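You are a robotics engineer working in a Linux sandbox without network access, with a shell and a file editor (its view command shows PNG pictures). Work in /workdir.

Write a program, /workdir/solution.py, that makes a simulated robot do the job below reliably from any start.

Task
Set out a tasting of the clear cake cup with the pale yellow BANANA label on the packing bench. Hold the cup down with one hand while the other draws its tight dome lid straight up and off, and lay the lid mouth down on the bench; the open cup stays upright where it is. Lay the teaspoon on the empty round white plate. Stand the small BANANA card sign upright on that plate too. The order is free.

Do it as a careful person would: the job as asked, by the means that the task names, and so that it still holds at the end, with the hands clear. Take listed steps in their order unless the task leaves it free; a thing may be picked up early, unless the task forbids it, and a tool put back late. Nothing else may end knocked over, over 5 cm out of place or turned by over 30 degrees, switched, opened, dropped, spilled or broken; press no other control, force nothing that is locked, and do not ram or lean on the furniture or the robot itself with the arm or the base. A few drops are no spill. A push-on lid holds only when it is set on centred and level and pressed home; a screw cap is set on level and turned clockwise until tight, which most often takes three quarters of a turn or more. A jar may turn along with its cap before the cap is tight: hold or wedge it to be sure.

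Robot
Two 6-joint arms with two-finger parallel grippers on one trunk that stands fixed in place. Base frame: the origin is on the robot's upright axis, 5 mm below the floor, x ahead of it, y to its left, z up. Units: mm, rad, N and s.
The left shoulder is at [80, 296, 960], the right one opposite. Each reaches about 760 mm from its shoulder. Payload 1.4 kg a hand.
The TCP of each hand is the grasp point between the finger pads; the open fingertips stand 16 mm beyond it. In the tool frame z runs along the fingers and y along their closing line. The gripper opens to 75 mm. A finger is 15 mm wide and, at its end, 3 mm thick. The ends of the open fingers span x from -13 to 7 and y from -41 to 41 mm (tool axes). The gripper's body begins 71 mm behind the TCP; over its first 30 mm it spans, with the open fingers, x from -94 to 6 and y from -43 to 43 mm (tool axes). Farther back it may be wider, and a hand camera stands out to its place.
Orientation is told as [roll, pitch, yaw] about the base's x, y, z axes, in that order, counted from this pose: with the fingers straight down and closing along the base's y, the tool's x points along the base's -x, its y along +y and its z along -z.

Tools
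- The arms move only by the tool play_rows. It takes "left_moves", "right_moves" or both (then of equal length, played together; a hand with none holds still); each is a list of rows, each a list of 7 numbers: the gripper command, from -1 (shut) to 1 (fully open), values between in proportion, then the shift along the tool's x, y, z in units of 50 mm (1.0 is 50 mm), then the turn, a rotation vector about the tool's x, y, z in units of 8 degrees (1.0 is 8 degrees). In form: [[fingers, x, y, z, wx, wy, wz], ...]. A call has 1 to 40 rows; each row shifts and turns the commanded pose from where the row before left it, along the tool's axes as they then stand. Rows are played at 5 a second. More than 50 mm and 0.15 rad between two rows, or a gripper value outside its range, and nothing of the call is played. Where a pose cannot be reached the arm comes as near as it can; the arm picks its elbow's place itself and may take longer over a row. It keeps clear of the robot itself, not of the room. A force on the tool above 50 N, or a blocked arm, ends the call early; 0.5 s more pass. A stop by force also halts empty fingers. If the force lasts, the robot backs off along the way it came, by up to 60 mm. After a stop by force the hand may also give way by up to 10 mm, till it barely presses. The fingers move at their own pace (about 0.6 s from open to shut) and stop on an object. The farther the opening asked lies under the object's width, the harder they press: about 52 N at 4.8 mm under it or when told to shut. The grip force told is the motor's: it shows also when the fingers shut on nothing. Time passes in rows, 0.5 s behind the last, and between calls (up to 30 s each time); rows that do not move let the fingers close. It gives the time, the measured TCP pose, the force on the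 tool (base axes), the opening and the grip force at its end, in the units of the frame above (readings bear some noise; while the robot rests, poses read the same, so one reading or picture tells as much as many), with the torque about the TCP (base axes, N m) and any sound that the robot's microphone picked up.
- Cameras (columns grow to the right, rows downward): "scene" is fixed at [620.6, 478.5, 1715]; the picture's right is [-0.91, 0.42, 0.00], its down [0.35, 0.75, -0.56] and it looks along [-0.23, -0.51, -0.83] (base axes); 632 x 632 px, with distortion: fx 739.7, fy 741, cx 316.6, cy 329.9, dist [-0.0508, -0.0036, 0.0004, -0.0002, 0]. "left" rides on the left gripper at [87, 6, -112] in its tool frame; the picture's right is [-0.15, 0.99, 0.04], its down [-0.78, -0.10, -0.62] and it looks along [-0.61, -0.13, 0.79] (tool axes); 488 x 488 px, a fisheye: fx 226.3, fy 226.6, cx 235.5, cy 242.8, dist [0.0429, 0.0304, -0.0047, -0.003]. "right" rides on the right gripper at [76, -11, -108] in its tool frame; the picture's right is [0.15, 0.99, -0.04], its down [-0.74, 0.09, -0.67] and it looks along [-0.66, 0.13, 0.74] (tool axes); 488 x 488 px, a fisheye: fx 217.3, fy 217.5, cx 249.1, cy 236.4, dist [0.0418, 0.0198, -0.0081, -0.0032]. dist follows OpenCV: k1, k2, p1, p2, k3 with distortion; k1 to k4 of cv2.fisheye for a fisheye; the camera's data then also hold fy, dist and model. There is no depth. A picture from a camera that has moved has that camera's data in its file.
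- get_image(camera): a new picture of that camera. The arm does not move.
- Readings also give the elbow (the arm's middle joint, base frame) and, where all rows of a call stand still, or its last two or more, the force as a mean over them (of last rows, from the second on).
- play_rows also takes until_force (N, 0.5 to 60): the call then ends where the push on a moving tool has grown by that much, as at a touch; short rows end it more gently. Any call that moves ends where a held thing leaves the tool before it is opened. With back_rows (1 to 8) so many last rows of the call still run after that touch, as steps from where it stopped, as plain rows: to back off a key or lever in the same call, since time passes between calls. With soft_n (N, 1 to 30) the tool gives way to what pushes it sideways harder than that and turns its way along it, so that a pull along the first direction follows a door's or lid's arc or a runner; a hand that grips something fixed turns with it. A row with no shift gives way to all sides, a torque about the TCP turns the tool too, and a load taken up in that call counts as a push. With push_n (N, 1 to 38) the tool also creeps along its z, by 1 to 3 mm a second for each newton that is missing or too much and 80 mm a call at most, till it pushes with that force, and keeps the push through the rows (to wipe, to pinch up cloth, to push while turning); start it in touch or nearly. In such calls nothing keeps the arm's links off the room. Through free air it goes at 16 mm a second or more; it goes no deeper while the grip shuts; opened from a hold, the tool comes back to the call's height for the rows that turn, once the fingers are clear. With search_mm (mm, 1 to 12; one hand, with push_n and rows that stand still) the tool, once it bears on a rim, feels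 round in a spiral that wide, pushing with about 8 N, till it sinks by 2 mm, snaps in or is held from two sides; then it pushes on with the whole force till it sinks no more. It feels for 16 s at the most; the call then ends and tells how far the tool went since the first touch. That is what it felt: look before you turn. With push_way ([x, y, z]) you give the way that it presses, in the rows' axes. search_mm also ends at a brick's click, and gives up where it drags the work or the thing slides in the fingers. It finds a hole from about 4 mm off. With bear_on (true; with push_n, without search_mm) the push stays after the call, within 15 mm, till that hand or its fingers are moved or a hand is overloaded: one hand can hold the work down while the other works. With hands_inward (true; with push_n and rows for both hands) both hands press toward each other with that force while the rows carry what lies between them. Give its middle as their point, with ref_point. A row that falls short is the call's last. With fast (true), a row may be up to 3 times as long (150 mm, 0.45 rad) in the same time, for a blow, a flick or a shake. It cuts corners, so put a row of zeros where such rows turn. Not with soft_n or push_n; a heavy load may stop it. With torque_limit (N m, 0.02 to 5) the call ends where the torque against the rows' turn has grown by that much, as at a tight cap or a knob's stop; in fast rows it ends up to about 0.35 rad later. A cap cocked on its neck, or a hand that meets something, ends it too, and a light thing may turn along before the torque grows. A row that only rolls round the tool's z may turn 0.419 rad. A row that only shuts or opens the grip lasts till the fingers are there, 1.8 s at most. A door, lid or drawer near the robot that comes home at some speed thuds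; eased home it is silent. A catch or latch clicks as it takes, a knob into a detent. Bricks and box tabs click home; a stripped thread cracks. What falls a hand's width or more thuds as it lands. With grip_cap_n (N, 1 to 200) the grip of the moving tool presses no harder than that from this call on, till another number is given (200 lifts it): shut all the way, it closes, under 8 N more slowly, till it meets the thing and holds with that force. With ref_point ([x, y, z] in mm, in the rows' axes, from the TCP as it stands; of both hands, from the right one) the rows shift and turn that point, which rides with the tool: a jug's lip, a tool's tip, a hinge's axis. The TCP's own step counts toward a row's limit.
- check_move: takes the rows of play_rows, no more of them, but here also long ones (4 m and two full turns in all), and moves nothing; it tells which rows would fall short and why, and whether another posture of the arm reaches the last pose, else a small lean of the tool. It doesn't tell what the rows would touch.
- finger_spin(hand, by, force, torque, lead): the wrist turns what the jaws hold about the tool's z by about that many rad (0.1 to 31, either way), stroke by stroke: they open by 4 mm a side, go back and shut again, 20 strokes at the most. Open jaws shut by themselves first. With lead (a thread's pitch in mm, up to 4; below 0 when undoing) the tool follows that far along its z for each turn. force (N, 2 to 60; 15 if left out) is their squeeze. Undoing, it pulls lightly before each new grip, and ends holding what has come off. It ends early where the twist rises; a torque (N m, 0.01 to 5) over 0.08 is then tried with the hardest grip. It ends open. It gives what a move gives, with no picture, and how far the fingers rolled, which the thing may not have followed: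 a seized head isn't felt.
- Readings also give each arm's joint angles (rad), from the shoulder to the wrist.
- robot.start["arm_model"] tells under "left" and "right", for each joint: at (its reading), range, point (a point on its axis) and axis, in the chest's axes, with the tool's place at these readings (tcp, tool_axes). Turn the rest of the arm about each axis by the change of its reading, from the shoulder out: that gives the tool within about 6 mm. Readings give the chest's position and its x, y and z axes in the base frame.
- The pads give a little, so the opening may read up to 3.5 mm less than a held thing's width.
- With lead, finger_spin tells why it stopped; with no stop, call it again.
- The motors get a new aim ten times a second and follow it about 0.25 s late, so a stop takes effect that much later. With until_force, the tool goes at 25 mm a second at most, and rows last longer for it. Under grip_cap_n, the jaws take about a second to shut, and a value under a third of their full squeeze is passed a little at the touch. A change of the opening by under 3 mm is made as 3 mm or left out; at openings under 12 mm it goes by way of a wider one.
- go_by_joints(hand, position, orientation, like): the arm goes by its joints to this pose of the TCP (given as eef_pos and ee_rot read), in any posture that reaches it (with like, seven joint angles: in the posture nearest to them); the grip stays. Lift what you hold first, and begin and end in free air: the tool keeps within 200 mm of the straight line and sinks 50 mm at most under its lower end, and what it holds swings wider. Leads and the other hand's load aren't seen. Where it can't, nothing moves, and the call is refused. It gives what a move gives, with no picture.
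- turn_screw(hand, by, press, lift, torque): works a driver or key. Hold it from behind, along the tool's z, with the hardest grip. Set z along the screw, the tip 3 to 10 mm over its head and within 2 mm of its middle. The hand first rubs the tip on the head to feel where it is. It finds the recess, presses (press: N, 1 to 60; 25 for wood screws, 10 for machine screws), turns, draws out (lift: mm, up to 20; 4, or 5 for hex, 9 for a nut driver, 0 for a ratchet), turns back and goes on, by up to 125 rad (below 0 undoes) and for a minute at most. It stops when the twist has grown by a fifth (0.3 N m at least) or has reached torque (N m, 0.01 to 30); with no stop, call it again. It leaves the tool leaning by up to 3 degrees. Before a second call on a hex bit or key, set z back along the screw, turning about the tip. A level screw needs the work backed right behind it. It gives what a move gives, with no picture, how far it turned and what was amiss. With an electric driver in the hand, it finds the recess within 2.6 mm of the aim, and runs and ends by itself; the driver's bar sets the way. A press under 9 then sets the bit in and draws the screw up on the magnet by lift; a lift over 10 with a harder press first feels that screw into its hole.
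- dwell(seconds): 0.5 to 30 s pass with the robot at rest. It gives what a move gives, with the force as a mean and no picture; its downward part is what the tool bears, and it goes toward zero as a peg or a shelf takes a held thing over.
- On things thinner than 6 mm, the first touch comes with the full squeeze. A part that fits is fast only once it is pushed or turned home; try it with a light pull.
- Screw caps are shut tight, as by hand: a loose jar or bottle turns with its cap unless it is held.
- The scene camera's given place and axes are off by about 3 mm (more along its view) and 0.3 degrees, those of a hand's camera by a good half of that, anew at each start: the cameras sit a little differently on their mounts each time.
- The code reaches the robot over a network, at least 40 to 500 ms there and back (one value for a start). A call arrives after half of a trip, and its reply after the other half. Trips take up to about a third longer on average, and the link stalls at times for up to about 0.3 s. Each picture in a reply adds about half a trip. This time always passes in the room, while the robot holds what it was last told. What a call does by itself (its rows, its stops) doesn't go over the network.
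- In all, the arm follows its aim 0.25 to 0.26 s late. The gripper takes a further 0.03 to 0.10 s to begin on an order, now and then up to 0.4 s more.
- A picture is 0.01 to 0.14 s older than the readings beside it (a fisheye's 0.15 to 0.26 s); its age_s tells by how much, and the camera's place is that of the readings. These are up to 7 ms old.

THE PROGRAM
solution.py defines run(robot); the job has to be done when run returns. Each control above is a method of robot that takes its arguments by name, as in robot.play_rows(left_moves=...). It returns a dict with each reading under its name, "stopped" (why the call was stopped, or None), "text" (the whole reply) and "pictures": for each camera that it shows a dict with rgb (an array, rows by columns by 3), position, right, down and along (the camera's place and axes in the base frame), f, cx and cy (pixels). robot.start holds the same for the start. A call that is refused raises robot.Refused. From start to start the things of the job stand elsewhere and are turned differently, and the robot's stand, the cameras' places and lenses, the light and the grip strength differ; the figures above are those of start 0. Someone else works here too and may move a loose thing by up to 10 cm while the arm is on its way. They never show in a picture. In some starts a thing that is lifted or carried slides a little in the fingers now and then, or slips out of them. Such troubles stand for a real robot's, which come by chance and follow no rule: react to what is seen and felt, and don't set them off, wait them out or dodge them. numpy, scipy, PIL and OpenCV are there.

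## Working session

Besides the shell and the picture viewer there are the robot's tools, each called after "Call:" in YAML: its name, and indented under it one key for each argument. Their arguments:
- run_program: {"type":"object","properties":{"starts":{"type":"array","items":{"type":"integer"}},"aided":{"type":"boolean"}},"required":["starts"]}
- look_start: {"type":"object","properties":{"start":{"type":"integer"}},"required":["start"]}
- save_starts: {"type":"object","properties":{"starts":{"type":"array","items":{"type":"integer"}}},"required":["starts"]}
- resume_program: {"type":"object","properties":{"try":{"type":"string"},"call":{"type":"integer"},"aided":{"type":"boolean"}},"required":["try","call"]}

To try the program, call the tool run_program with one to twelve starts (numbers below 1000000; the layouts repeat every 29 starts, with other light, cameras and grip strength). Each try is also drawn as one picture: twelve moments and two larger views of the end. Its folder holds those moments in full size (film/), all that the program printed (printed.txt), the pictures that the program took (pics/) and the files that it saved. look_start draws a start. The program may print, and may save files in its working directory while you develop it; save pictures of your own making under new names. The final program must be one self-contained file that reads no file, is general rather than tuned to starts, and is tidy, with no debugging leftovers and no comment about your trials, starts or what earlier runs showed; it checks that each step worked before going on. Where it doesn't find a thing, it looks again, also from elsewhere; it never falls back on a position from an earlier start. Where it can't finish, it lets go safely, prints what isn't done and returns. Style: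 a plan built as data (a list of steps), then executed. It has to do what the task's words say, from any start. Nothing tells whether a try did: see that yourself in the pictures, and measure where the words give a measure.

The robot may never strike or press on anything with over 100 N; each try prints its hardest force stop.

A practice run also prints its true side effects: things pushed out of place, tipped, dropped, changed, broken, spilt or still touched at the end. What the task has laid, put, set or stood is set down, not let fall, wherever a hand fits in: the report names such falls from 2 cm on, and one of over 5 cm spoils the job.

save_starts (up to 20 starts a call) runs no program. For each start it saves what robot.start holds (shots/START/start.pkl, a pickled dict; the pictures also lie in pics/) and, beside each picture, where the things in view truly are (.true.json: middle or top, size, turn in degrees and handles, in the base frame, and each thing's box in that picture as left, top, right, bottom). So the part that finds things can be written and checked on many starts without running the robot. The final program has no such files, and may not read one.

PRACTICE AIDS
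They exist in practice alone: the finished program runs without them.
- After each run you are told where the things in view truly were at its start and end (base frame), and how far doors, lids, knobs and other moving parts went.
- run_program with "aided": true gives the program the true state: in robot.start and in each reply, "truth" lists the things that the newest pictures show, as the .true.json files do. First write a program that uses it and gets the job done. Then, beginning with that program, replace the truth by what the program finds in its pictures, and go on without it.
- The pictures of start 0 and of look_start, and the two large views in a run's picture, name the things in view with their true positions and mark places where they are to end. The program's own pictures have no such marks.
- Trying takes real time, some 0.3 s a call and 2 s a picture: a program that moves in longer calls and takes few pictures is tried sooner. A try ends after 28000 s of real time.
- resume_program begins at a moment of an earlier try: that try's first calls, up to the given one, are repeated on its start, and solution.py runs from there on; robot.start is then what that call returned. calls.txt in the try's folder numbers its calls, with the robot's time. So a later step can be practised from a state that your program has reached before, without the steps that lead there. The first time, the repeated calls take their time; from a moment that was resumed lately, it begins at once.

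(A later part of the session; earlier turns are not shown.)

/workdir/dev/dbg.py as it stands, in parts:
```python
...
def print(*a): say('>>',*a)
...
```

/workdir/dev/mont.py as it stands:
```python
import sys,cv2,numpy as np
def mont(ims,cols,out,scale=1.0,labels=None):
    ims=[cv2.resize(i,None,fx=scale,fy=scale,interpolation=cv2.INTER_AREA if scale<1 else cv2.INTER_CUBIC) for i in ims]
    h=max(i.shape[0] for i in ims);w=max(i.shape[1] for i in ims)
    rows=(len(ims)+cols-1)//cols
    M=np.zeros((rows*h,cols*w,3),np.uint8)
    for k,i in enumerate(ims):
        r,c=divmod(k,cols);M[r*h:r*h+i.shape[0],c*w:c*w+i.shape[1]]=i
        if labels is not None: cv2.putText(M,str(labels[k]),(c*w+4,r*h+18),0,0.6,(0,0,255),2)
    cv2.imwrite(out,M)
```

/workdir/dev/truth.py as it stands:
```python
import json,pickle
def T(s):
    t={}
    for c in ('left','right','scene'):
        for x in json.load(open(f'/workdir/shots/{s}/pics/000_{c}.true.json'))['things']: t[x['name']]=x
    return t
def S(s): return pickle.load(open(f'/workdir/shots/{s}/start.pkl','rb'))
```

```bash
cd /workdir; cat src/70_transfer.py src/75_handle.py src/80_lid.py src/90_plan.py
```

```text
# ---------------------------------------------------------------- planning the spoon's and the sign's way to the plate

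PAD = np.array([-3.0, 0.0, 8.0])

# A thing is pinched at one of its `points`, the likeliest first, in the plane through its x axis that leans by `lean`;
# the fingers may meet that plane up to `play` degrees aslant. It goes `offset` beside the plate's middle.
Handling = namedtuple('Handling', 'points lean play opening thinnest offset')
HANDLING = {SPOON: Handling(vector((-5, 12, -25, -42), 0, 10), 0, 20, 34, 2.5, 44),
            SIGN: Handling(vector((0, -20, 20), -4, 35), SIGN_LEAN, 36, 48, 1.2, 20)}
Transfer = namedtuple('Transfer', 'cost arm grasp held spot')


def short_of(poses, mm):
    """The poses from which the hand comes down to these, halfway between straight down and along its fingers."""
    return poses.shifted(mm * unit(UP - poses.R[..., 2]))


def strain(arm, poses):
    """A cost that grows as the joints near their limits, and is infinite out of reach."""
    spare = slack(arm.side, poses)
    return np.where(spare > 0, np.maximum(22 - spare, 0) ** 2 / 12, np.inf)


def awkwardness(bench, arm, poses, opening, ignored):
    """The cost of working at each pose: strain there and on the way in, crowding, and nearness to the top."""
    cost = strain(arm, poses) + 0.3 * strain(arm, short_of(poses, 60))
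    reached = np.isfinite(cost)
    headroom = poses[reached].place(np.concatenate(hand_parts(opening)[2:]))[..., 2].min(-1) - bench.level
    headroom -= PLATE_HEIGHT * (PLATE in ignored)
    cost[reached] += bench.crowding(poses[reached].place(hand_points(opening)), ignored)
    cost[reached] += np.where(headroom > 6, np.maximum(30 - headroom, 0), np.inf)
    return cost


def plan_transfer(arms, bench, thing, spots, spot_costs):
    """The easiest way for one of the arms to take a thing from where it is to one of the spots."""
    how = HANDLING[thing]
    point, side, down = combinations(np.arange(len(how.points)), (0, 180), np.arange(30, 151, 5))
    aligned = Pose(R=turn('z', side) @ pointing(0, down)) @ Pose(-PAD)
    skew, slant = combinations(np.arange(-50, 51, 10), np.linspace(-1, 1, 9))
    met = turn('z', skew) @ turn('x', slant * how.play - how.lean)
    grasps = Pose(how.points[point, None], met) @ aligned[:, None]
    held = Pose(how.points[point], turn('x', -how.lean)) @ aligned
    options = []
    for arm in arms:
        taking = awkwardness(bench, arm, bench.poses[thing] @ grasps, how.opening, [thing])
        taking += skew ** 2 / 20 + 70 * slant ** 2
        leaving = awkwardness(bench, arm, spots @ held[:, None], how.opening, [thing, PLATE]) + spot_costs
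        costs = taking.min(1) + leaving.min(1) + (down - 90) ** 2 / 80 + norm(how.points[point] - how.points[0]) ** 2 / 25
        best = np.argmin(costs)
        options.append(Transfer(costs[best], arm, grasps[best, np.argmin(taking[best])], held[best],
                                spots[np.argmin(leaving[best])]))
    return min(options, key=lambda option: option.cost)


def spots_on_plate(bench, thing):
    """Poses beside the plate's middle, with a cost for nearing its rim or what is already on it."""
    yaw, side = combinations(np.arange(0, 360, 10), np.arange(0, 360, 18))
    middle = bench.poses[PLATE].p + UP * PLATE_FLOOR
    spots = upright(middle + HANDLING[thing].offset * heading(yaw + side), yaw)
    outline = spots.place(around(thing.solid, 8)[0])
    extent = norm((outline - middle)[..., :2]).max(-1)
    fits = extent < PLATE_RADIUS - 2
    return spots[fits], (bench.crowding(outline, [thing, PLATE]) + extent - extent.min())[fits]


def bare_places(bench, thing, radius):
    """Places on the top for a thing of this radius, with a cost for want of room."""
    room = cv2.distanceTransform(bench.bare.astype(np.uint8), cv2.DIST_L2, 5)[::3, ::3] * CELL
    places, room = bench.places[::3, ::3][room > radius], room[room > radius]
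    nearby = places[:, None] + lathe((radius + 15, 0), (radius / 2, 0))[::4]
    return places, np.maximum(radius + 40 - room, 0) ** 2 / 10 + bench.crowding(nearby, [thing])


def spots_on_the_way(bench, thing):
    """Poses on the top, between the arms, at which one hand can leave a thing for the other."""
    places, costs = bare_places(bench, thing, 55)
    costs += np.max([norm(places - shoulder) for shoulder in SHOULDER.values()], 0)
    place, yaw = combinations(np.argsort(costs)[:12], np.arange(0, 360, 20))
    return upright(places[place], yaw), (costs[place] - costs.min(initial=np.inf)) / 3


# ---------------------------------------------------------------- taking and setting down

def track(view, thing, pose, shift=6.0):
    """Where a thing that is expected at about this pose shows in a view; None if it doesn't."""
    for offsets in (np.zeros((1, 3)), 2.5 * shift * heading(np.arange(0, 360, 60))):
        best = max((thing.fit(view, pose.shifted(offset), shift) for offset in offsets), key=lambda seen: seen.quality)
        if best.quality > thing.least_quality:
            return best.pose
    return None


def close_in(arm, thing, pose, stations, within=2.5):
    """Takes the hand through poses told in the thing's axes, steering by its camera. Returns the thing's pose as seen."""
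    for station in stations:
        arm.reach(pose @ station, within)
        pose = track(arm.view(), thing, pose)
        if pose is None:
            raise Setback(f'the {thing.name} is not where it was')
    return pose


def take(bench, thing, plan):
    arm, pose, how = plan.arm, bench.poses[thing], HANDLING[thing]
    arm.opening = how.opening
    arm.travel(pose @ short_of(plan.grasp, 65), bench.high_road)
    pose = close_in(arm, thing, pose, [short_of(plan.grasp, 65), short_of(plan.grasp, 35)])
    if thing is SPOON:
        arm.reach(pose @ plan.grasp.raised(10))
        arm.touch_down(pose @ plan.grasp)
    else:
        arm.reach(pose @ plan.grasp, within=2.5)
    arm.grip(0)
    if arm.width < how.thinnest:
        raise Setback(f'the fingers missed the {thing.name}')
    del bench.poses[thing]
    arm.load, arm.loaded_at = plan.held.inverse().place(thing.solid), arm.pose
    arm.follow([arm.command.raised(30)], 10)


def release(arm):
    arm.load = NO_LOAD
    arm.grip(min(arm.width + 22, FULL_OPENING))
    arm.follow([short_of(arm.command, 75)], 10)


def set_down(bench, thing, plan):
    arm, plate = plan.arm, bench.poses[PLATE]
    final = plate.inverse() @ plan.spot @ plan.held
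    arm.travel(plate @ final.raised(35), bench.low_road, pace=20)
    plate = close_in(arm, PLATE, plate, [final.raised(35), final.raised(20)])
    arm.reach(plate @ final.raised(14))
    arm.touch_down(plate @ final)
    bench.poses[thing] = plan.spot
    release(arm)


def put_on_plate(thing, body, bench):
    """Where no hand reaches both the thing and the plate, it is first brought to where the other hand can take it."""
    plan = plan_transfer(body.arms, bench, thing, *spots_on_plate(bench, thing))
    if plan.cost > 150:
        halfway = plan_transfer(body.arms, bench, thing, *spots_on_the_way(bench, thing))
        plan = halfway if halfway.cost + 120 < plan.cost else plan
    if np.isinf(plan.cost):
        raise Setback(f'no hand can take the {thing.name}')
    take(bench, thing, plan)
    set_down(bench, thing, plan)


def let_go(body, bench):
    """Puts back what a hand still carries, and takes both hands up and away."""
    for arm in reversed(body.arms):
        with suppress(Setback):
            if len(arm.load):
                arm.travel(arm.loaded_at.raised(30), bench.low_road, pace=20)
                arm.reach(arm.loaded_at.raised(15))
                arm.touch_down(arm.loaded_at)
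        with suppress(Setback):
            if arm.pose.p[2] < bench.level + CLUTTER_HEIGHT + 30:
                release(arm)


# ---------------------------------------------------------------- opening the cup

# The cup and its lid are wider than the hands open. Both have ten flats, one of them under the label. The left hand
# pinches the lid at the edge of its crown, and the right hand's fingertips bear down on a flat of the cup's wall.
CORNERS = np.arange(18, 360, 36)
CROWN_HEIGHT, CROWN_WIDTH = 91.5, 54.5
Opening = namedtuple('Opening', 'cost turn pinch hold')


def crown_grip(way, down):
    return upright((0, 0, 0), way) @ Pose((7, 0, CROWN_HEIGHT), pointing(0, down)) @ Pose((-5, 0, -16))


def wall_hold(way, down):
    return upright((0, 0, 0), way) @ Pose((-48, 0, 45), pointing(0, down, -90)) @ Pose((3, 0, -16))


def way_of(pose):
    return unit(pose.R[..., 2] * (1, 1, 0))


def backed(pose, back, up=0.0):
    return pose.shifted(UP * up - way_of(pose) * np.asarray(back)[..., None])


def shortfall(arm, poses):
    """By how many mm the hand has to stay back from each pose; infinite if the cup would have to leave its place."""
    backs = np.arange(0, 43, 2.0)
    reached = slack(arm.side, backed(Pose(poses.p[..., None, :], poses.R[..., None, :, :]), backs)) > 6
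    return np.where(reached, backs, np.inf).min(-1)


def pinch_costs(bench, arm, poses, thing):
    return strain(arm, poses) + 0.5 * bench.crowding(poses.place(hand_points(FULL_OPENING)), [thing])


def plan_opening(body, bench):
    """The two hands' poses, in the cup's axes, for which the cup has to be turned and nudged the least."""
    corner, down, turns = combinations(CORNERS, (9, 16), np.arange(-15, 16, 3))
    cups = bench.poses[CUP] @ upright((0, 0, 0), turns)
    pinches, holds = crown_grip(corner, 20), wall_hold(corner + 90, down)
    costs = pinch_costs(bench, body.left, cups @ pinches, CUP) + np.abs(turns) / 2 + 6 * (turns != 0)
    costs += shortfall(body.right, cups @ holds) ** 1.2 + (16 - down) / 2
    costs += np.abs(joints_for('right', cups @ holds)[:, 4] - 7) / 5
    costs += 0.3 * bench.crowding((cups @ holds).raised(-15).place(hand_points(0)), [CUP])
    best = np.argmin(costs)
    if np.isinf(costs[best]):
        raise Setback('the two hands cannot both reach the cup')
    return Opening(costs[best], upright((0, 0, 0), turns[best]), pinches[best], holds[best])


def pinch_crown(bench, arm, thing, pinch):
    """The fingers start low on the dome and ride up to the crown's edge. Returns the pose as this hand sees it."""
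    pose = bench.poses[thing]
    arm.opening = FULL_OPENING
    arm.travel(pose @ backed(pinch, 45, 35), bench.low_road)
    pose = close_in(arm, thing, pose, [backed(pinch, 45, 35)])
    for depth in (5, 7.5, 3.5):
        pose = close_in(arm, thing, pose, [backed(pinch, 5, 9)])
        arm.reach(pose @ pinch.raised(-depth), within=1.2, nudges=5)
        arm.grip(CROWN_WIDTH - 5, 3)
        arm.budge(-8 * UP)
        w = arm.width
        arm.grip(CROWN_WIDTH - 8)
        say('  crown', arm.side, w, arm.width, arm.reading('grip_force'))
        if arm.width > CROWN_WIDTH - 2.5:
            return pose
        arm.grip(FULL_OPENING)
    raise Setback('the fingers find no hold on the lid')


def take_hold(body, bench, plan):
    """Brings the left hand onto the lid and the right hand onto the cup's wall."""
    puller, holder = body.arms
    cup, hold = bench.poses[CUP] @ plan.turn, plan.hold

    def within_reach():
        return backed(hold, min(shortfall(holder, cup @ hold), 44))

    holder.opening = 0
    holder.travel(cup @ backed(within_reach(), 50, 35), bench.low_road)
    cup = close_in(holder, CUP, cup, [backed(within_reach(), 50, 35)])
    lid = pinch_crown(bench, puller, CUP, plan.pinch)
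    if plan.turn.yaw:
        puller.reach(Pose(lid.p) @ plan.turn @ Pose(-lid.p) @ puller.pose, within=3, pace=4, nudges=3)
    cup = close_in(holder, CUP, cup, [backed(within_reach(), 20)], within=1.5)
    holder.reach(cup @ backed(within_reach(), 1), within=1.5, nudges=4)
    puller.glide(puller.pose.shifted(cup.R @ (within_reach().p - hold.p) * (1, 1, 0)), pace=4)
    say('  hold', (cup @ hold).inverse().place(holder.pose.p))


def pull_apart(body):
    """Draws the lid up and the cup down ever harder, while the hands lean on each other for friction."""
    puller, holder = body.arms
    at_rest = {arm: joints_for(arm.side, arm.command) for arm in body.arms}
    ahead, height = way_of(holder.pose), puller.pose.p[2]
    lever = holder.pose.place((-3, 0, 16)) - puller.pose.place((5, 0, 10))
    l0, r0 = puller.pose, holder.pose

    def exert(lean, pull, rows):
        drawing = pull * UP - lean * ahead
        loads = {puller: (drawing, np.cross(lever, drawing)), holder: (lean * ahead - 0.7 * pull * UP, np.zeros(3))}
        aims = {arm: tool_pose(arm.side, within_limits(joints + deflection(arm.side, joints, *loads[arm])))
                for arm, joints in at_rest.items()}
        with suppress(Slip):
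            body.play({arm: [arm.command.toward(aim, (k + 1) / rows) for k in range(rows)] for arm, aim in aims.items()})

    def apart():
        return puller.pose.p[2] - holder.pose.p[2]

    lean, pull, body.sounds = 3.5, 0, ''
    exert(lean, pull, 6)
    while lean < 28 and puller.pose.p[2] < height + 22 and 'pop' not in body.sounds:
        before = apart()
        exert(lean, pull, 2)
        if pull % 3 == 0 or apart() > before + 1.8 or body.sounds: say('   ', lean, pull, '%.1f' % (apart() - before), 'L', puller.pose.p - l0.p, 'R', holder.pose.p - r0.p, puller.width, body.sounds)
        lean, pull = lean + 0.5, pull + 0.5 * (apart() < before + 1.8)
    if 'pop' not in body.sounds:
        exert(0, 0, 20)
        raise Setback('the lid did not come off')


def open_cup(body, bench):
    puller, holder = body.arms
    plan, spot = plan_opening(body, bench), spot_for_lid(bench, puller, bench.poses[CUP].p)
    take_hold(body, bench, plan)
    lid_on, clear = puller.pose, {puller: puller.command.raised(55), holder: backed(holder.command, 30, 20)}
    pull_apart(body)
    bench.lid_is_off, bench.poses[OPEN_CUP] = True, bench.poses.pop(CUP)
    puller.load, puller.loaded_at = plan.pinch.inverse().place(LID.solid[::6]), lid_on
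    body.play({arm: [arm.command.toward(aim, (k + 1) / 8) for k in range(8)] for arm, aim in clear.items()})
    holder.follow([backed(holder.command, 50, 60)], 15)
    holder.travel(PARKED[1], bench.low_road)
    lay_lid(bench, puller, spot)


def spot_for_lid(bench, arm, near):
    """The lid's pose on a bare place, turned the way that the hand should come."""
    places, costs = bare_places(bench, LID, LID_RADIUS)
    ways = azimuth(places - SHOULDER[arm.side])[:, None] + np.arange(-45, 46, 15)
    spots = upright(places[:, None] - UP * LID_MOUTH, ways)
    costs = (costs + norm(places - near) / 6)[:, None] + awkwardness(bench, arm, spots @ crown_grip(0, 31), FULL_OPENING, [LID])
    if not np.isfinite(costs).any():
        raise Setback('there is no bare place for the lid within reach')
    return spots[np.unravel_index(np.argmin(costs), costs.shape)]


def lay_lid(bench, arm, spot):
    """The lid's far edge lands first; under a light grip it then swings level."""
    final = spot @ crown_grip(0, 31)
    arm.travel(final.raised(45), lambda points: bench.low_road(points) - 12, pace=15)
    arm.reach(final.raised(35), within=4, nudges=3)
    arm.touch_down(final)
    arm.grip(CROWN_WIDTH - 8, 6)
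    arm.budge(-6 * UP)
    arm.budge(14 * UP)
    arm.load, bench.poses[LID] = NO_LOAD, spot
    arm.grip(FULL_OPENING)
    arm.follow([arm.command.raised(30), backed(arm.command, 30, 80)], 10)


# ---------------------------------------------------------------- the plan

Step = namedtuple('Step', 'text needs action is_done')
ATTEMPTS = 5


def is_on_plate(thing, bench):
    return thing in bench.poses and norm((bench.poses[thing].p - bench.poses[PLATE].p)[:2]) < 0.7 * PLATE_RADIUS


def is_open(bench):
    return {OPEN_CUP, LID} <= bench.poses.keys()


PLAN = [
    Step('lay the teaspoon on the plate', SPOON, partial(put_on_plate, SPOON), partial(is_on_plate, SPOON)),
    Step('draw the lid off the banana cake cup and lay it on the bench', CUP, open_cup, is_open),
    Step('stand the sign on the plate', SIGN, partial(put_on_plate, SIGN), partial(is_on_plate, SIGN)),
]


def look_for(step, body, bench):
    """Surveys, from further lookouts if need be, till the step shows as done or the thing that it needs is found."""
    for lookouts in LOOKOUTS:
        with suppress(Setback):
            survey(body, bench, lookouts)
            if step.is_done(bench) or step.needs in bench.poses:
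                return
    raise Setback(f'the {step.needs.name if PLATE in bench.poses else PLATE.name} is not to be seen')


def run(robot):
    body, bench = Body(robot), Bench()
    for arm in body.arms:
        arm.follow([arm.command.raised(max(bench.level + CLUTTER_HEIGHT - arm.pose.p[2], 0))], 35)
    for step in PLAN:
        try:
            if step.needs not in bench.poses:
                look_for(step, body, bench)
            for _ in range(ATTEMPTS):
                if step.is_done(bench):
                    break
                try:
                    step.action(body, bench)
                except Setback as setback:
                    print(f'While trying to {step.text}: {setback}.')
                    let_go(body, bench)
                look_for(step, body, bench)
        except Setback as setback:
            print(f'Cannot {step.text}: {setback}.')
    for step in PLAN:
        print(f'{"Done" if step.is_done(bench) else "NOT done"}: {step.text}.')
```

```bash
cd /workdir; cat dev/old_80_lid.txt; echo ------; cat dev/i9.py; echo -----; cat dev/dbg.py; echo ----; cat dev/mk.sh dev/d.sh; cat dev/none.py
```

```text
# ---------------------------------------------------------------- opening the cup

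# The cup and its lid are wider than the hands open. The lid is pinched at the edge of its flat crown, and the cup is
# gripped across one corner of its wall. Both have ten flats, one of them under the label.
CORNERS = np.arange(18, 360, 36)
CROWN_HEIGHT, CROWN_WIDTH, LID_MOUTH = 91.5, 54.5, 57.0
Opening = namedtuple('Opening', 'cost cup hold pinch')


def crown_grip(way, down):
    return upright((0, 0, 0), way) @ Pose(vector(9 - 0.23 * down, 0, CROWN_HEIGHT), pointing(0, down)) @ Pose((-5, 0, -16))


def wall_grip(way, height, axes):
    return upright((0, 0, 0), way) @ Pose((-29, 0, height), axes) @ Pose((-3, 0, -16))


def way_of(pose):
    return unit(pose.R[..., 2] * (1, 1, 0))


def backed(pose, back, up=0.0):
    return pose.shifted(UP * up - way_of(pose) * back)


def pinch_costs(bench, arm, poses, thing=CUP):
    crowding = bench.crowding(poses.place(hand_points(FULL_OPENING)), [thing])
    return strain(arm, backed(poses, -6, 10)) + 0.5 * crowding


def hold_options(bench, arm, cups):
    """Ways to grip the wall from above the bench, clear of the lid's way, and their costs with the cup at each pose."""
    corner, off, down, lean = combinations(CORNERS, (-5, 0, 5), (42, 46, 52), (-7, 0, 7))
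    holds = wall_grip(corner + off, 42, turn('x', lean) @ pointing(0, down, 180))
    poses = cups[:, None] @ holds
    spare = slack(arm.side, poses)
    costs = np.where(spare > -4, 4 * np.maximum(7 - spare, 0), np.inf) + np.abs(lean) + 2 * np.abs(off) + np.abs(down - 46) / 2
    reached = np.isfinite(costs)
    costs[reached] += 0.5 * bench.crowding(poses[reached].place(hand_points(FULL_OPENING)), [CUP])
    return holds, costs


def plan_opening(body, bench):
    """How the left hand holds and the right one pinches, and the pose nearest the cup's own at which they can."""
    cup, options = bench.poses[CUP], []
    corner, down = combinations(CORNERS, (9, 14, 19))
    pinches = crown_grip(corner, down)
    turns = np.arange(-18, 19, 3)
    slides = [np.zeros(3)] + [mm * heading(way) for mm in (20, 40, 60, 90, 120, 150) for way in range(150, 271, 20)]
    for slide in slides:
        sliding = slide.any() * (norm(slide) / 2 + bench.crowding(cup.shifted(slide).place(CUP.solid), [CUP]))
        if options and sliding > min(option.cost for option in options):
            continue
        cups = upright(cup.p + slide, cup.yaw + turns)
        holds, holding = hold_options(bench, body.left, cups)
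        pinching = pinch_costs(bench, body.right, cups[:, None] @ pinches) + (19 - down) / 2
        shifting = sliding + np.abs(turns) / 4 + 14 * (slide.any() | (turns != 0))
        apart = wrap(azimuth(way_of(pinches)) - azimuth(way_of(holds))[:, None])
        costs = shifting[:, None, None] + holding[:, :, None] + pinching[:, None] + np.where(np.abs(apart - 108) < 17, 0, np.inf)
        k, i, j = np.unravel_index(np.argmin(costs), costs.shape)
        options.append(Opening(costs[k, i, j], cups[k], holds[i], pinches[j]))
    return min(options, key=lambda option: option.cost)


def pinch_crown(bench, arm, thing, pinch):
    """The fingers start low on the dome and ride up to the crown's edge. Returns the pose as this hand sees it."""
    pose = bench.poses[thing]
    arm.opening = FULL_OPENING
    arm.travel(pose @ backed(pinch, 45, 35), bench.low_road)
    pose = close_in(arm, thing, pose, [backed(pinch, 45, 35)])
    for depth in (5.5, 8, 4, 10):
        pose = close_in(arm, thing, pose, [backed(pinch, 5, 9)])
        arm.reach(pose @ pinch.raised(-depth), within=1.2, nudges=5)
        arm.grip(CROWN_WIDTH - 10, 3)
        arm.budge(-8 * UP)
        w = arm.width
        arm.grip(CROWN_WIDTH - 10)
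        say('  crown', arm.side, w, arm.width)
        if arm.width > CROWN_WIDTH - 2.5:
            return pose
        arm.grip(FULL_OPENING)
    raise Setback('the fingers find no hold on the lid')


def slide_along(arm, seen, start, end):
    """Moves the hand so that the cup, which it sees at one pose, goes over the top as from start to end."""
    motion = upright(seen.p + (end.p - start.p) * (1, 1, 0), end.yaw - start.yaw) @ Pose(-seen.p)
    arm.reach(motion @ arm.pose, within=3, pace=4, nudges=3)


def shift_cup(bench, arm, target):
    """Slides and turns the shut cup by its lid."""
    cup = bench.poses[CUP]
    corner, down = combinations(CORNERS, np.arange(20, 61, 10))
    pinches = crown_grip(corner, down)
    costs = pinch_costs(bench, arm, cup @ pinches) + pinch_costs(bench, arm, target @ pinches) + np.abs(down - 30) / 5
    if np.isinf(costs.min()):
        raise Setback('the cup is out of reach')
    slide_along(arm, pinch_crown(bench, arm, CUP, pinches[np.argmin(costs)]), cup, target)
    bench.poses[CUP] = target
    arm.budge(-8 * UP)
    arm.grip(FULL_OPENING)
    arm.follow([arm.command.raised(25), backed(arm.command, 50, 60)], 10)


def draw_lid(body):
    """Holds the cup down and draws the lid up ever harder. Whenever the hold slips, the hands lean more on each other."""
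    holder, puller = body.arms
    at_rest = {arm: joints_for(arm.side, arm.command) for arm in body.arms}
    ahead, roll_axis, height = way_of(holder.pose), way_of(puller.pose), puller.pose.p[2]

    def exert(lean, pull, rows):
        loads = {holder: (max(lean - 2, 0) * ahead - 0.7 * pull * UP, np.zeros(3)),
                 puller: (pull * UP - lean * ahead, (50 * lean + 27 * pull) * roll_axis)}
        aims = {arm: tool_pose(arm.side, within_limits(joints + deflection(arm.side, joints, *loads[arm])))
                for arm, joints in at_rest.items()}
        with suppress(Slip):
            body.play({arm: [arm.command.toward(aim, (k + 1) / rows) for k in range(rows)] for arm, aim in aims.items()})

    def slip():
        return puller.pose.p[2] - holder.pose.p[2] - holder.width

    lean, pull, body.sounds = 3, 0, ''
    exert(lean, pull, 6)
    holder.grip(64, lean + 2)
    while pull < 30 and lean < 14 and puller.pose.p[2] < height + 22 and 'pop' not in body.sounds:
        before = slip()
        exert(lean, pull, 2)
        if pull % 3 == 0 or slip() > before + 1.5: say('   ', lean, pull, holder.width, holder.reading('grip_force'), '%.1f %.1f' % (slip() - before, puller.pose.p[2] - height), puller.width)
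        if slip() < before + 1.5:
            pull += 0.5
        elif 'pop' not in body.sounds:
            lean += 1
            holder.grip(64, lean + 2)
    if 'pop' not in body.sounds:
        holder.grip(FULL_OPENING)
        exert(0, 0, 20)
        raise Setback('the lid did not come off')


def spot_for_lid(bench, arm, near):
    """The lid's pose on a bare place, turned the way that the hand should come."""
    room = cv2.distanceTransform(bench.bare.astype(np.uint8), cv2.DIST_L2, 5) * CELL
    places, room = bench.places[::2, ::2], room[::2, ::2]
    roomy = (room > 0.5 * LID_RADIUS) & (norm(places - near) < 450)
    places, room = places[roomy], room[roomy]
    costs = np.maximum(LID_RADIUS + 35 - room, 0) ** 2 / 8 + norm(places - near) / 6
    costs += bench.crowding(places[:, None] + lathe((LID_RADIUS + 25, 0), (LID_RADIUS / 2, 0))[::4], [LID])
    spots = upright(places[:, None] - UP * LID_MOUTH, azimuth(places - SHOULDER[arm.side])[:, None] + np.arange(-45, 46, 15))
    costs = costs[:, None] + awkwardness(bench, arm, spots @ crown_grip(0, 35), FULL_OPENING, [LID])
    if not np.isfinite(costs).any():
        raise Setback('there is no bare place for the lid within reach')
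    return spots[np.unravel_index(np.argmin(costs), costs.shape)]


def lay_lid(bench, arm, spot):
    """The lid's far edge lands first; under a light grip it then swings level."""
    final = spot @ crown_grip(0, 35)
    arm.travel(final.raised(45), lambda points: bench.low_road(points) - 12, pace=15)
    arm.reach(final.raised(38), within=4, nudges=3)
    arm.view()
    say('  over', SPY[0].tell(NL), arm.width)
    arm.grip(CROWN_WIDTH - 10, 6)
    say('  touch', np.diff(arm.touch_down(final)))
    arm.view()
    say('  down', SPY[0].tell(NL), arm.width, (arm.pose.p - final.p))
    arm.budge(-14 * UP)
    arm.budge(18 * UP)
    arm.view()
    say('  pressed', SPY[0].tell(NL), arm.width, (arm.pose.p - final.p))
    arm.grip(FULL_OPENING)
    arm.load = NO_LOAD
    bench.poses[LID] = spot
    arm.follow([arm.command.raised(30), backed(arm.command, 40, 80)], 10)


def push_cup(body, bench, target):
    """Pushes the open cup over the top, nested between two open fingers."""
    cup = bench.poses[OPEN_CUP]
    off, down, roll = combinations(np.arange(-20, 21, 5), (36, 40, 44), (0, 180))
    pushes = wall_grip(azimuth(target.p - cup.p) - cup.yaw + off, 34, pointing(0, down + roll / 30, roll))
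    costs = np.array([sum(awkwardness(bench, arm, pose @ pushes, FULL_OPENING, [OPEN_CUP]) for pose in (cup, target))
                      for arm in body.arms]) + off ** 2 / 10
    if np.isinf(costs.min()):
        raise Setback('no hand can push the cup back to its place')
    side, best = np.unravel_index(np.argmin(costs), costs.shape)
    arm, push = body.arms[side], pushes[best]
    arm.opening = FULL_OPENING
    arm.travel(cup @ backed(push, 40, 45), bench.low_road)
    seen = close_in(arm, OPEN_CUP, cup, [backed(push, 40, 45), backed(push, 20, 3)])
    arm.reach(seen @ backed(push, 3), within=2, pace=5, nudges=4)
    slide_along(arm, seen, cup, target)
    bench.poses[OPEN_CUP] = target
    arm.follow([backed(arm.command, 25, 5), backed(arm.command, 45, 70)], 10)
    return arm
------
def work(spy,b):
    spy.tag='first'; b.view('scene')
    bench=Bench(); bench.level=spy.pose(NP).p[2]; L,R=b.arms; home=spy.pose(NC)
    bench.poses={CUP:spy.pose(NC),PLATE:upright(spy.pose(NP).p),SPOON:spy.pose(NS),SIGN:spy.pose(NG)}
    P=bench.places; bench.bare=((P[...,0]>home.p[0]-130)&(P[...,0]<home.p[0]+110)&(P[...,1]>spy.pose(NP).p[1])).astype(np.float32)
    def plan_it():
        t=time.time(); plan=plan_opening(b,bench); c=bench.poses[CUP]
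        say('plan %.0f'%plan.cost,plan.cup.p-c.p,'turn %.0f'%wrap(plan.cup.yaw-c.yaw),'hold %.0f pinch %.0f down %.0f'%(azimuth(way_of(plan.cup@plan.hold)),azimuth(way_of(plan.cup@plan.pinch)),-np.degrees(np.arcsin(plan.pinch.R[2,2]))),'%.1fs'%(time.time()-t)); return plan
    plan=plan_it()
    if max(plan.cup.gap(bench.poses[CUP]))>1:
        spy.tag='shift'; shift_cup(bench,L,plan.cup); L.view(); say('shifted',spy.pose(NC).p-plan.cup.p,wrap(spy.pose(NC).yaw-plan.cup.yaw),spy.tell(NC))
    spy.tag='station'; cup=bench.poses[CUP]
    L.travel(cup@backed(plan.hold,50,35),bench.low_road)
    cup=close_in(L,CUP,cup,[backed(plan.hold,50,35)]); y=cup.yaw; cup=turned_to_label(L.view(),cup,np.arange(-15,16)); say('label',wrap(cup.yaw-y))
    spy.tag='crown'; pinch_crown(bench,R,CUP,plan.pinch)
    spy.tag='hold'; cup=close_in(L,CUP,cup,[backed(plan.hold,50,35),backed(plan.hold,20,2)],1.5); L.reach(cup@plan.hold,1.2,nudges=4)
    say('hold',np.round(L.pose.gap(cup@plan.hold),1),spy.tell(NC),'call',spy.n); c=spy.pose(NC)
    spy.tag='draw'; draw_lid(b); L.view(); R.view(); say('popped',R.width,spy.pose(NC).p-c.p,spy.tell(NL),'call',spy.n)
    if R.width<50: return
    R.load=plan.pinch.inverse().place(LID.solid[::6]); del bench.poses[CUP]; bench.poses[OPEN_CUP]=spy.pose(NC)
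    L.grip(75); L.glide(backed(L.pose,45,25)); spy.tag='open'; L.view()
    bench.poses[CUP]=home; spot=spot_for_lid(bench,R,c.p); del bench.poses[CUP]; say('spot',spot.p+UP*75.5,spot.yaw)
    spy.tag='lay'; lay_lid(bench,R,spot); R.view(); say('laid',spy.tell(NL,NC))
    for a in (R,L): a.travel(LOOKOUT[a.side],bench.low_road)
    if norm(home.p-spy.pose(NC).p)>20:
        spy.tag='push'; a=push_cup(b,bench,home); a.travel(LOOKOUT[a.side],bench.low_road)
    spy.tag='last'; b.view('scene'); L.view(); R.view(); say('home',spy.pose(NC).p-home.p,wrap(spy.pose(NC).yaw-home.yaw))
-----


# ---- DEV ONLY
import pickle, time
np.set_printoptions(precision=1, suppress=True, linewidth=200)
NC,NL,NS,NP,NG='banana cake cup','banana dome lid','teaspoon','side plate','banana sign'
NAME={CUP:NC,OPEN_CUP:NC,LID:NL,SPOON:NS,PLATE:NP,SIGN:NG}
_print=print
def say(*a):
    with open('dbg.txt','a') as f: _print(*a,file=f)
def print(*a): say('>>',*a)
SPY=[]
class Spy:
    def __init__(s, robot):
        s.r=robot; s.start=robot.start; s.Refused=robot.Refused; s.log=[]; s.truth={}; s.tag=''; s.n=0; s.moves=[]
        s.take(robot.start); SPY.append(s)
    def take(s,d):
        if 'left_eef_pos' in d: s.last={k:v for k,v in d.items() if k not in('pictures','arm_model')}
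        for t in d.get('truth',[]): s.truth[t['name']]=t
        return d
    def play_rows(s,**k):
        s.n+=1; d=s.take(s.r.play_rows(**k)); s.moves.append((s.n,k,s.last))
        if d['stopped'] or d.get('heard') not in(None,'pop'): say('   !',s.n,str(d['stopped'])[:90],d.get('heard'))
        return d
    def get_image(s,camera):
        s.n+=1; d=s.take(s.r.get_image(camera=camera)); s.log.append(dict(tag=s.tag,n=s.n,cam=camera,pic=d['pictures'][camera],read=s.last,truth=dict(s.truth))); return d
    def pose(s,n):
        x=s.truth[n]; return upright(np.r_[x['centre'][:2],x['foot_top_z'][0]+(.5 if n==NC else -57 if n==NL else 0)],x['yaw']-(90 if n in(NC,NL) else 0))
    def tell(s,*names):
        return ' | '.join(f"{n.split()[-1]} {np.int32(s.truth[n]['centre'])} y{s.truth[n]['yaw']:.0f} t{s.truth[n]['tilt']}" for n in names if n in s.truth)
    def save(s): pickle.dump(s.log,open('log.pkl','wb')); pickle.dump(s.moves,open('moves.pkl','wb'))
def hook(name,before=None,after=None,tag=True):
    f=globals()[name]
    def g(*a,**k):
        if tag: SPY[0].tag=name
        if before: before(*a,**k)
        r=f(*a,**k)
        if after: after(r,*a,**k)
        return r
    globals()[name]=g
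def _surveyed(r,body,bench,*a):
    s=SPY[0]; o=[]
    for th,p in bench.poses.items():
        t=s.pose(NAME[th]) if NAME[th] in s.truth else Pose()
        o.append('%s %d,%d'%(th.name.split()[-1][-5:],*(p.p-t.p)[:2].round())+(' z%d'%(p.p-t.p)[2] if th is PLATE else '' if th is OPEN_CUP else ' y%d'%wrap(p.yaw-t.yaw)))
    s.log[-1]['bench']={th.name:(p.p,p.R) for th,p in bench.poses.items()}
    say('survey',s.n,'; '.join(o))
def _dn(p): return -np.degrees(np.arcsin(p.R[2,2]))
hook('survey',after=_surveyed)
hook('track',after=lambda r,view,thing,pose,*a,**k:SPY[0].log[-1].setdefault('tracks',[]).append((thing.name,(pose.p,pose.R),None if r is None else (r.p,r.R))),tag=False)
hook('take',before=lambda bench,th,plan:say('take',SPY[0].n,th.name,plan.arm.side,'cost %.0f dn %.0f'%(plan.cost,_dn(plan.grasp)),'spot',plan.spot.p.round(),plan.spot.yaw.round()))
hook('set_down',before=lambda bench,th,plan:say('  w',plan.arm.width))
def _rel(arm):
    if SPY[0].truth: arm.view(); say('  release',SPY[0].n,arm.width,SPY[0].tell(NS,NG))
hook('release',before=_rel,tag=False)
hook('take_hold',before=lambda body,bench,plan:say('open',SPY[0].n,'cost %.0f turn %.0f hold %.0f/%.0f'%(plan.cost,plan.turn.yaw,azimuth(way_of(bench.poses[CUP]@plan.hold)),_dn(plan.hold)),SPY[0].tell(NC)))
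hook('pull_apart',before=lambda *a:say('  pull',SPY[0].n,SPY[0].tell(NC)))
hook('lay_lid',before=lambda bench,arm,spot:say('  lay',SPY[0].n,spot.p.round(),spot.yaw.round(),arm.width))
_run=run
def run(robot):
    spy=Spy(robot)
    try: _run(spy); say('END',spy.tell(NC,NL,NS,NG,NP))
    finally: spy.save()
----
#!/bin/bash
# usage: mk.sh [experiment.py]
cd /workdir
if [ -n "$1" ]; then cat src/[0-9]*.py dev/dbg.py dev/$1 > solution.py; else cat src/[0-9]*.py > solution.py; fi
python3 -m py_compile solution.py && wc -l solution.py
cd /workdir; r=$(ls runs | tail -1 | cut -c1-3); for d in $(ls -d runs/${1:-$r}_* | sort -V); do echo "== $d"; cut -c1-${2:-190} $d/dbg.txt; done
```

```bash
cd /workdir; cat dev/sol.py; echo ----; cat dev/m1.py; echo ---; cat dev/j1.py; ls runs | tail -8
```

```text
import glob,sys,pickle,time,json
sys.path.insert(0,'/workdir/dev')
for _f in sorted(glob.glob('/workdir/src/[0-9]*.py')): exec(compile(open(_f).read(),_f,'exec'))
from truth import T as TR,S as ST
from mont import mont
np.set_printoptions(precision=1, suppress=True, linewidth=200)
NC,NL,NS,NP,NG='banana cake cup','banana dome lid','teaspoon','side plate','banana sign'
def tpose(t,n):
    x=t[n]; return upright(np.r_[x['centre'][:2],x['foot_top_z'][0]+(.5 if n==NC else -57 if n==NL else 0)],x['yaw']-(90 if n in(NC,NL) else 0))
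def LOG(run,s): return pickle.load(open(glob.glob(f'/workdir/runs/{run}_start{s}')[0]+'/log.pkl','rb'))
def rp(d,h): return Pose(d[h+'_eef_pos'],Rotation.from_euler('xyz',d[h+'_ee_rot']).as_matrix()@np.diag([-1,1,-1]))
def V(e):
    v=View(e['pic'])
    if e['cam']!='scene':
        for part in hand_parts(e['read'][e['cam']+'_width'])[:3]: v.hide(rp(e['read'],e['cam']).place(part))
    return v
def crop(v,p,mm,size=400,pts=None):
    c=v.pixels(p); r=max(8,int(mm*v.focal[0]/norm(p-v.camera.p))); S=size/(2*r)
    M=np.array([[S,0,size/2-S*c[0]],[0,S,size/2-S*c[1]]])
    im=cv2.warpAffine(v.rgb[...,::-1].copy(),M,(size,size),flags=cv2.INTER_CUBIC)
    if pts is not None:
        for u in (v.pixels(pts)-c)*S+size/2: cv2.circle(im,(int(round(u[0])),int(round(u[1]))),1,(0,0,255),-1)
    return im
def epts(v,shape,p): return p.place(np.concatenate([e.points for e in shape(p.inverse().place(v.camera.p))]))
def MOV(run,s): return pickle.load(open(f'/workdir/runs/{run}_start{s}/moves.pkl','rb'))
def V(e):
    v=View(e['pic'])
    for h in('left','right'):
        own=h==e['cam']
        for part in hand_parts(e['read'][h+'_width'])[:3 if own else None]: v.hide(rp(e['read'],h).place(part),3 if own else 8)
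    return v
def say(*a): pass
def pmap(f,xs):
    import multiprocessing as mp
    cv2.setNumThreads(1)
    with mp.Pool(2) as p: return p.map(f,xs,1)
----
import os; os.environ['OMP_NUM_THREADS']=os.environ['OPENBLAS_NUM_THREADS']='1'
exec(open('/workdir/dev/sol.py').read())
def one(a):
    run,s=a; L=LOG(run,s); es=[[e for e in L if e['cam']==c][0] for c in('scene','left','right')]; views=[V(e) for e in es]; t=L[2]['truth']
    t0=time.time(); bench=Bench(); good=line_up(views,bench); o=['%2d n%d %s'%(s,len(good),(bench.poses[PLATE].p-tpose(t,NP).p).round())]
    for th,N in((CUP,NC),(SPOON,NS),(SIGN,NG)):
        S=sorted(candidates(views,bench,th),key=lambda x:-x.quality); T=tpose(t,N)
        ok=[norm((x.pose.p-T.p)[:2])<30 and(th is CUP or abs(wrap(x.pose.yaw-T.yaw))<18) for x in S]
        g=[x for x,k in zip(S,ok) if k]; b=[x for x,k in zip(S,ok) if not k]
        o.append((('%.2f v%d e%2d'%(g[0].quality,g[0].parts[0],norm((g[0].pose.p-T.p)[:2]))) if g else 'NONE')+(' bad %.2f v%d @%d'%(b[0].quality,b[0].parts[0],norm((b[0].pose.p-T.p)[:2])) if b else '')+('' if ok[:1]==[True] else ' !!!'))
        if S: bench.poses[th]=S[0].pose
        if th is CUP and g: o.append('y'+str([int(wrap(turned_to_label(v,CUP.fit(v,g[0].pose,6).pose).yaw-T.yaw)) for v in views[:2]]))
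    chart(good,bench); print(' | '.join(o),'%.0fs'%(time.time()-t0))
    im=np.stack([bench.bare*160,bench.bare*160,bench.bare*160+bench.cluttered*200],-1)
    for n,x in t.items():
        if 900<x['centre'][2]<1000: im[map_cells(np.array(x['centre'])+lathe((x['size'][1]/2,0)))]=(0,255,0)
    return im[::-1,::-1].astype(np.uint8)
J=eval(sys.argv[1]); mont(pmap(one,J),4,'/workdir/dev/z.png',1.6,[j[1] for j in J])
---
import sys; sys.path.insert(0,'dev')
from sol import *
from types import SimpleNamespace as N
b=N(left=N(side='left'),right=N(side='right'))
def dense(w):
    o=[]
    for p in hand_parts(w):
        i,j=np.triu_indices(len(p)); o+= [p[i]*k+p[j]*(1-k) for k in(.3,.7)]
    return np.concatenate(o)
from scipy.spatial import cKDTree as K
for s in range(29):
    t=TR(s); bench=Bench(); bench.level=tpose(t,NP).p[2]; c=tpose(t,NC); bench.poses={CUP:c,PLATE:tpose(t,NP)}
    t0=time.time(); plan=plan_opening(b,bench); t0=time.time()-t0; c=c@upright((0,0,0),plan.turn); h=c@plan.hold.pose; p=c@plan.pinch
    T=K(h.place(dense(plan.hold.opening))); cl=[T.query(p.shifted(k*(UP-way_of(h))).place(dense(54)))[0].min() for k in(0,20,40)]
    dn=lambda p:-np.degrees(np.arcsin(p.R[2,2]))
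    print(s,'%.0f'%plan.cost,'s%.0f t%d'%(shortfall(b.right,h),plan.turn),'h%.0f/%.0f p%.0f/%.0f'%(azimuth(way_of(h)),dn(h),azimuth(way_of(p)),dn(p)),'sl%.0f'%slack('left',p),np.round(cl),end=' |\n'[:2+s%2])
print(t0,tpose(TR(15),NC).p)
038_start14
038_start23
038_start7
039_start7
040_start10
040_start3
040_start6
040_start7
```

```bash
cd /workdir; cat > dev/n1.py <<'E'
import os; os.environ['OMP_NUM_THREADS']=os.environ['OPENBLAS_NUM_THREADS']='1'
exec(open('/workdir/dev/sol.py').read())
import collections
for d in sorted(glob.glob('runs/0[2-4]*_start*')):
    try: L=pickle.load(open(d+'/log.pkl','rb'))
    except Exception: continue
    c=collections.Counter(e['tag']+e['cam'][0] for e in L)
    if 'stationl' in c or d>'runs/036': print(d[5:],' '.join(f'{k}{v}' for k,v in c.items())[:130])
E
python3 dev/n1.py | tail -50; du -sh runs; df -h /workdir | tail -1
```

```text
036_start14 l1 r1 firsts1 shiftl3 stationl2 crownr2 holdl2 drawl1 drawr1 openl1 layr4 pushl2 lasts1 lastl1 lastr1
036_start15 l1 r1 firsts1 shiftl3 stationl2 crownr2 holdl2 drawl1 drawr1 openl1 layr4 pushl2 lasts1 lastl1 lastr1
036_start2 l1 r1 firsts1 shiftl3 stationl2 crownr2 holdl2 drawl1 drawr1 openl1 layr4
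036_start23 l1 r1 firsts1 stationl2 crownr2 holdl2 drawl1 drawr1 openl1 layr4
037_start14 l1 r1 firsts1 firstl8
037_start25 l1 r1 firsts1 firstl8
037_start3 l1 r1 firsts1 firstl8
038_start14 l1 r1 firsts1 stationr2 crownl2 holdr2 drawl1 drawr1
038_start23 l1 r1 firsts1 stationr2 crownl2 holdr2 drawl1 drawr1
038_start7 l1 r1 firsts1 stationr2 crownl5
039_start7 l8
040_start10 surveys9 surveyl9 surveyr9 taker18 set_downr3 take_holdr2 take_holdl2
040_start3 surveys8 surveyl8 surveyr8 takel2 set_downl3 take_holdr10 take_holdl22 pull_apartr1 pull_apartl1 taker2 set_downr3
040_start6 surveys14 surveyl14 surveyr14 taker14 takel2 set_downl3
040_start7 surveys8 surveyl8 surveyr8 taker4 set_downr6 take_holdr10 take_holdl10 pull_apartr5 pull_apartl5
1.7G	runs
/dev/vda        252G  3.2G   78G   4% /
```

```bash
cd /workdir; for r in 039 036; do bash dev/d.sh $r 110 | grep -E '^==|^    |^popped|^plan' ; done | head -90
```

```text
== runs/039_start7
== runs/036_start2
plan 20 [0. 0. 0.] turn -12 hold -63 pinch 45 down 14 0.3s
    3 0 71.9 4.6 0.0 0.8 54.2
    3 3.0 71.8 4.2 -0.0 1.5 54.2
    3 4.5 64.1 0.0 26.3 15.8 54.2
popped 54.2 [ 3. -8.  0.] lid [546.0, 245.0, 981.0] y-100.0 t3 call 69
== runs/036_start14
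plan 173 [-103.9  -60.     0. ] turn 15 hold -57 pinch 51 down 9 0.7s
    3 0 74.2 6.5 0.0 0.3 56.5
    3 3.0 74.2 6.8 0.4 1.8 56.5
    3 6.0 74.2 6.0 0.1 3.6 56.5
    3 7.0 74.2 6.0 58.4 62.1 56.5
popped 56.5 [ 1. -3.  0.] lid [506.0, 293.0, 1040.0] y-97.0 t9 call 77
== runs/036_start15
plan 37 [-17.3 -10.    0. ] turn 3 hold -64 pinch 44 down 9 0.3s
    3 0 66.2 4.9 5.7 0.4 54.1
    4 0 66.2 5.0 0.0 0.5 54.1
    4 3.0 66.2 4.6 -0.1 1.9 54.3
    4 5.0 65.5 0.4 9.6 11.0 54.3
popped 54.3 [ -1. -23.   0.] lid [534.0, 256.0, 1003.0] y-67.0 t3 call 80
== runs/036_start23
plan 14 [0. 0. 0.] turn 0 hold -54 pinch 54 down 9 0.2s
    3 0 63.4 0.0 1.5 1.1 53.8
    3 3.0 63.7 1.6 1.1 2.6 53.8
    3 4.5 63.4 0.7 1.8 3.5 53.8
    4 6.0 63.7 1.6 0.8 3.9 53.8
    4 6.5 63.7 2.1 2.1 4.8 53.8
    5 7.0 63.7 1.6 2.2 5.3 53.8
    6 8.0 63.7 2.9 2.5 7.9 53.8
    8 9.0 63.7 3.0 0.7 9.1 53.8
    8 11.0 64.0 4.1 2.9 13.4 53.8
    9 11.0 64.0 3.9 2.5 15.7 53.8
    10 11.0 64.0 4.1 1.8 16.8 53.8
    11 12.0 63.4 0.1 42.7 66.5 53.8
popped 53.8 [  9. -56.   0.] lid [472.0, 322.0, 1036.0] y-83.0 t4 call 81
```

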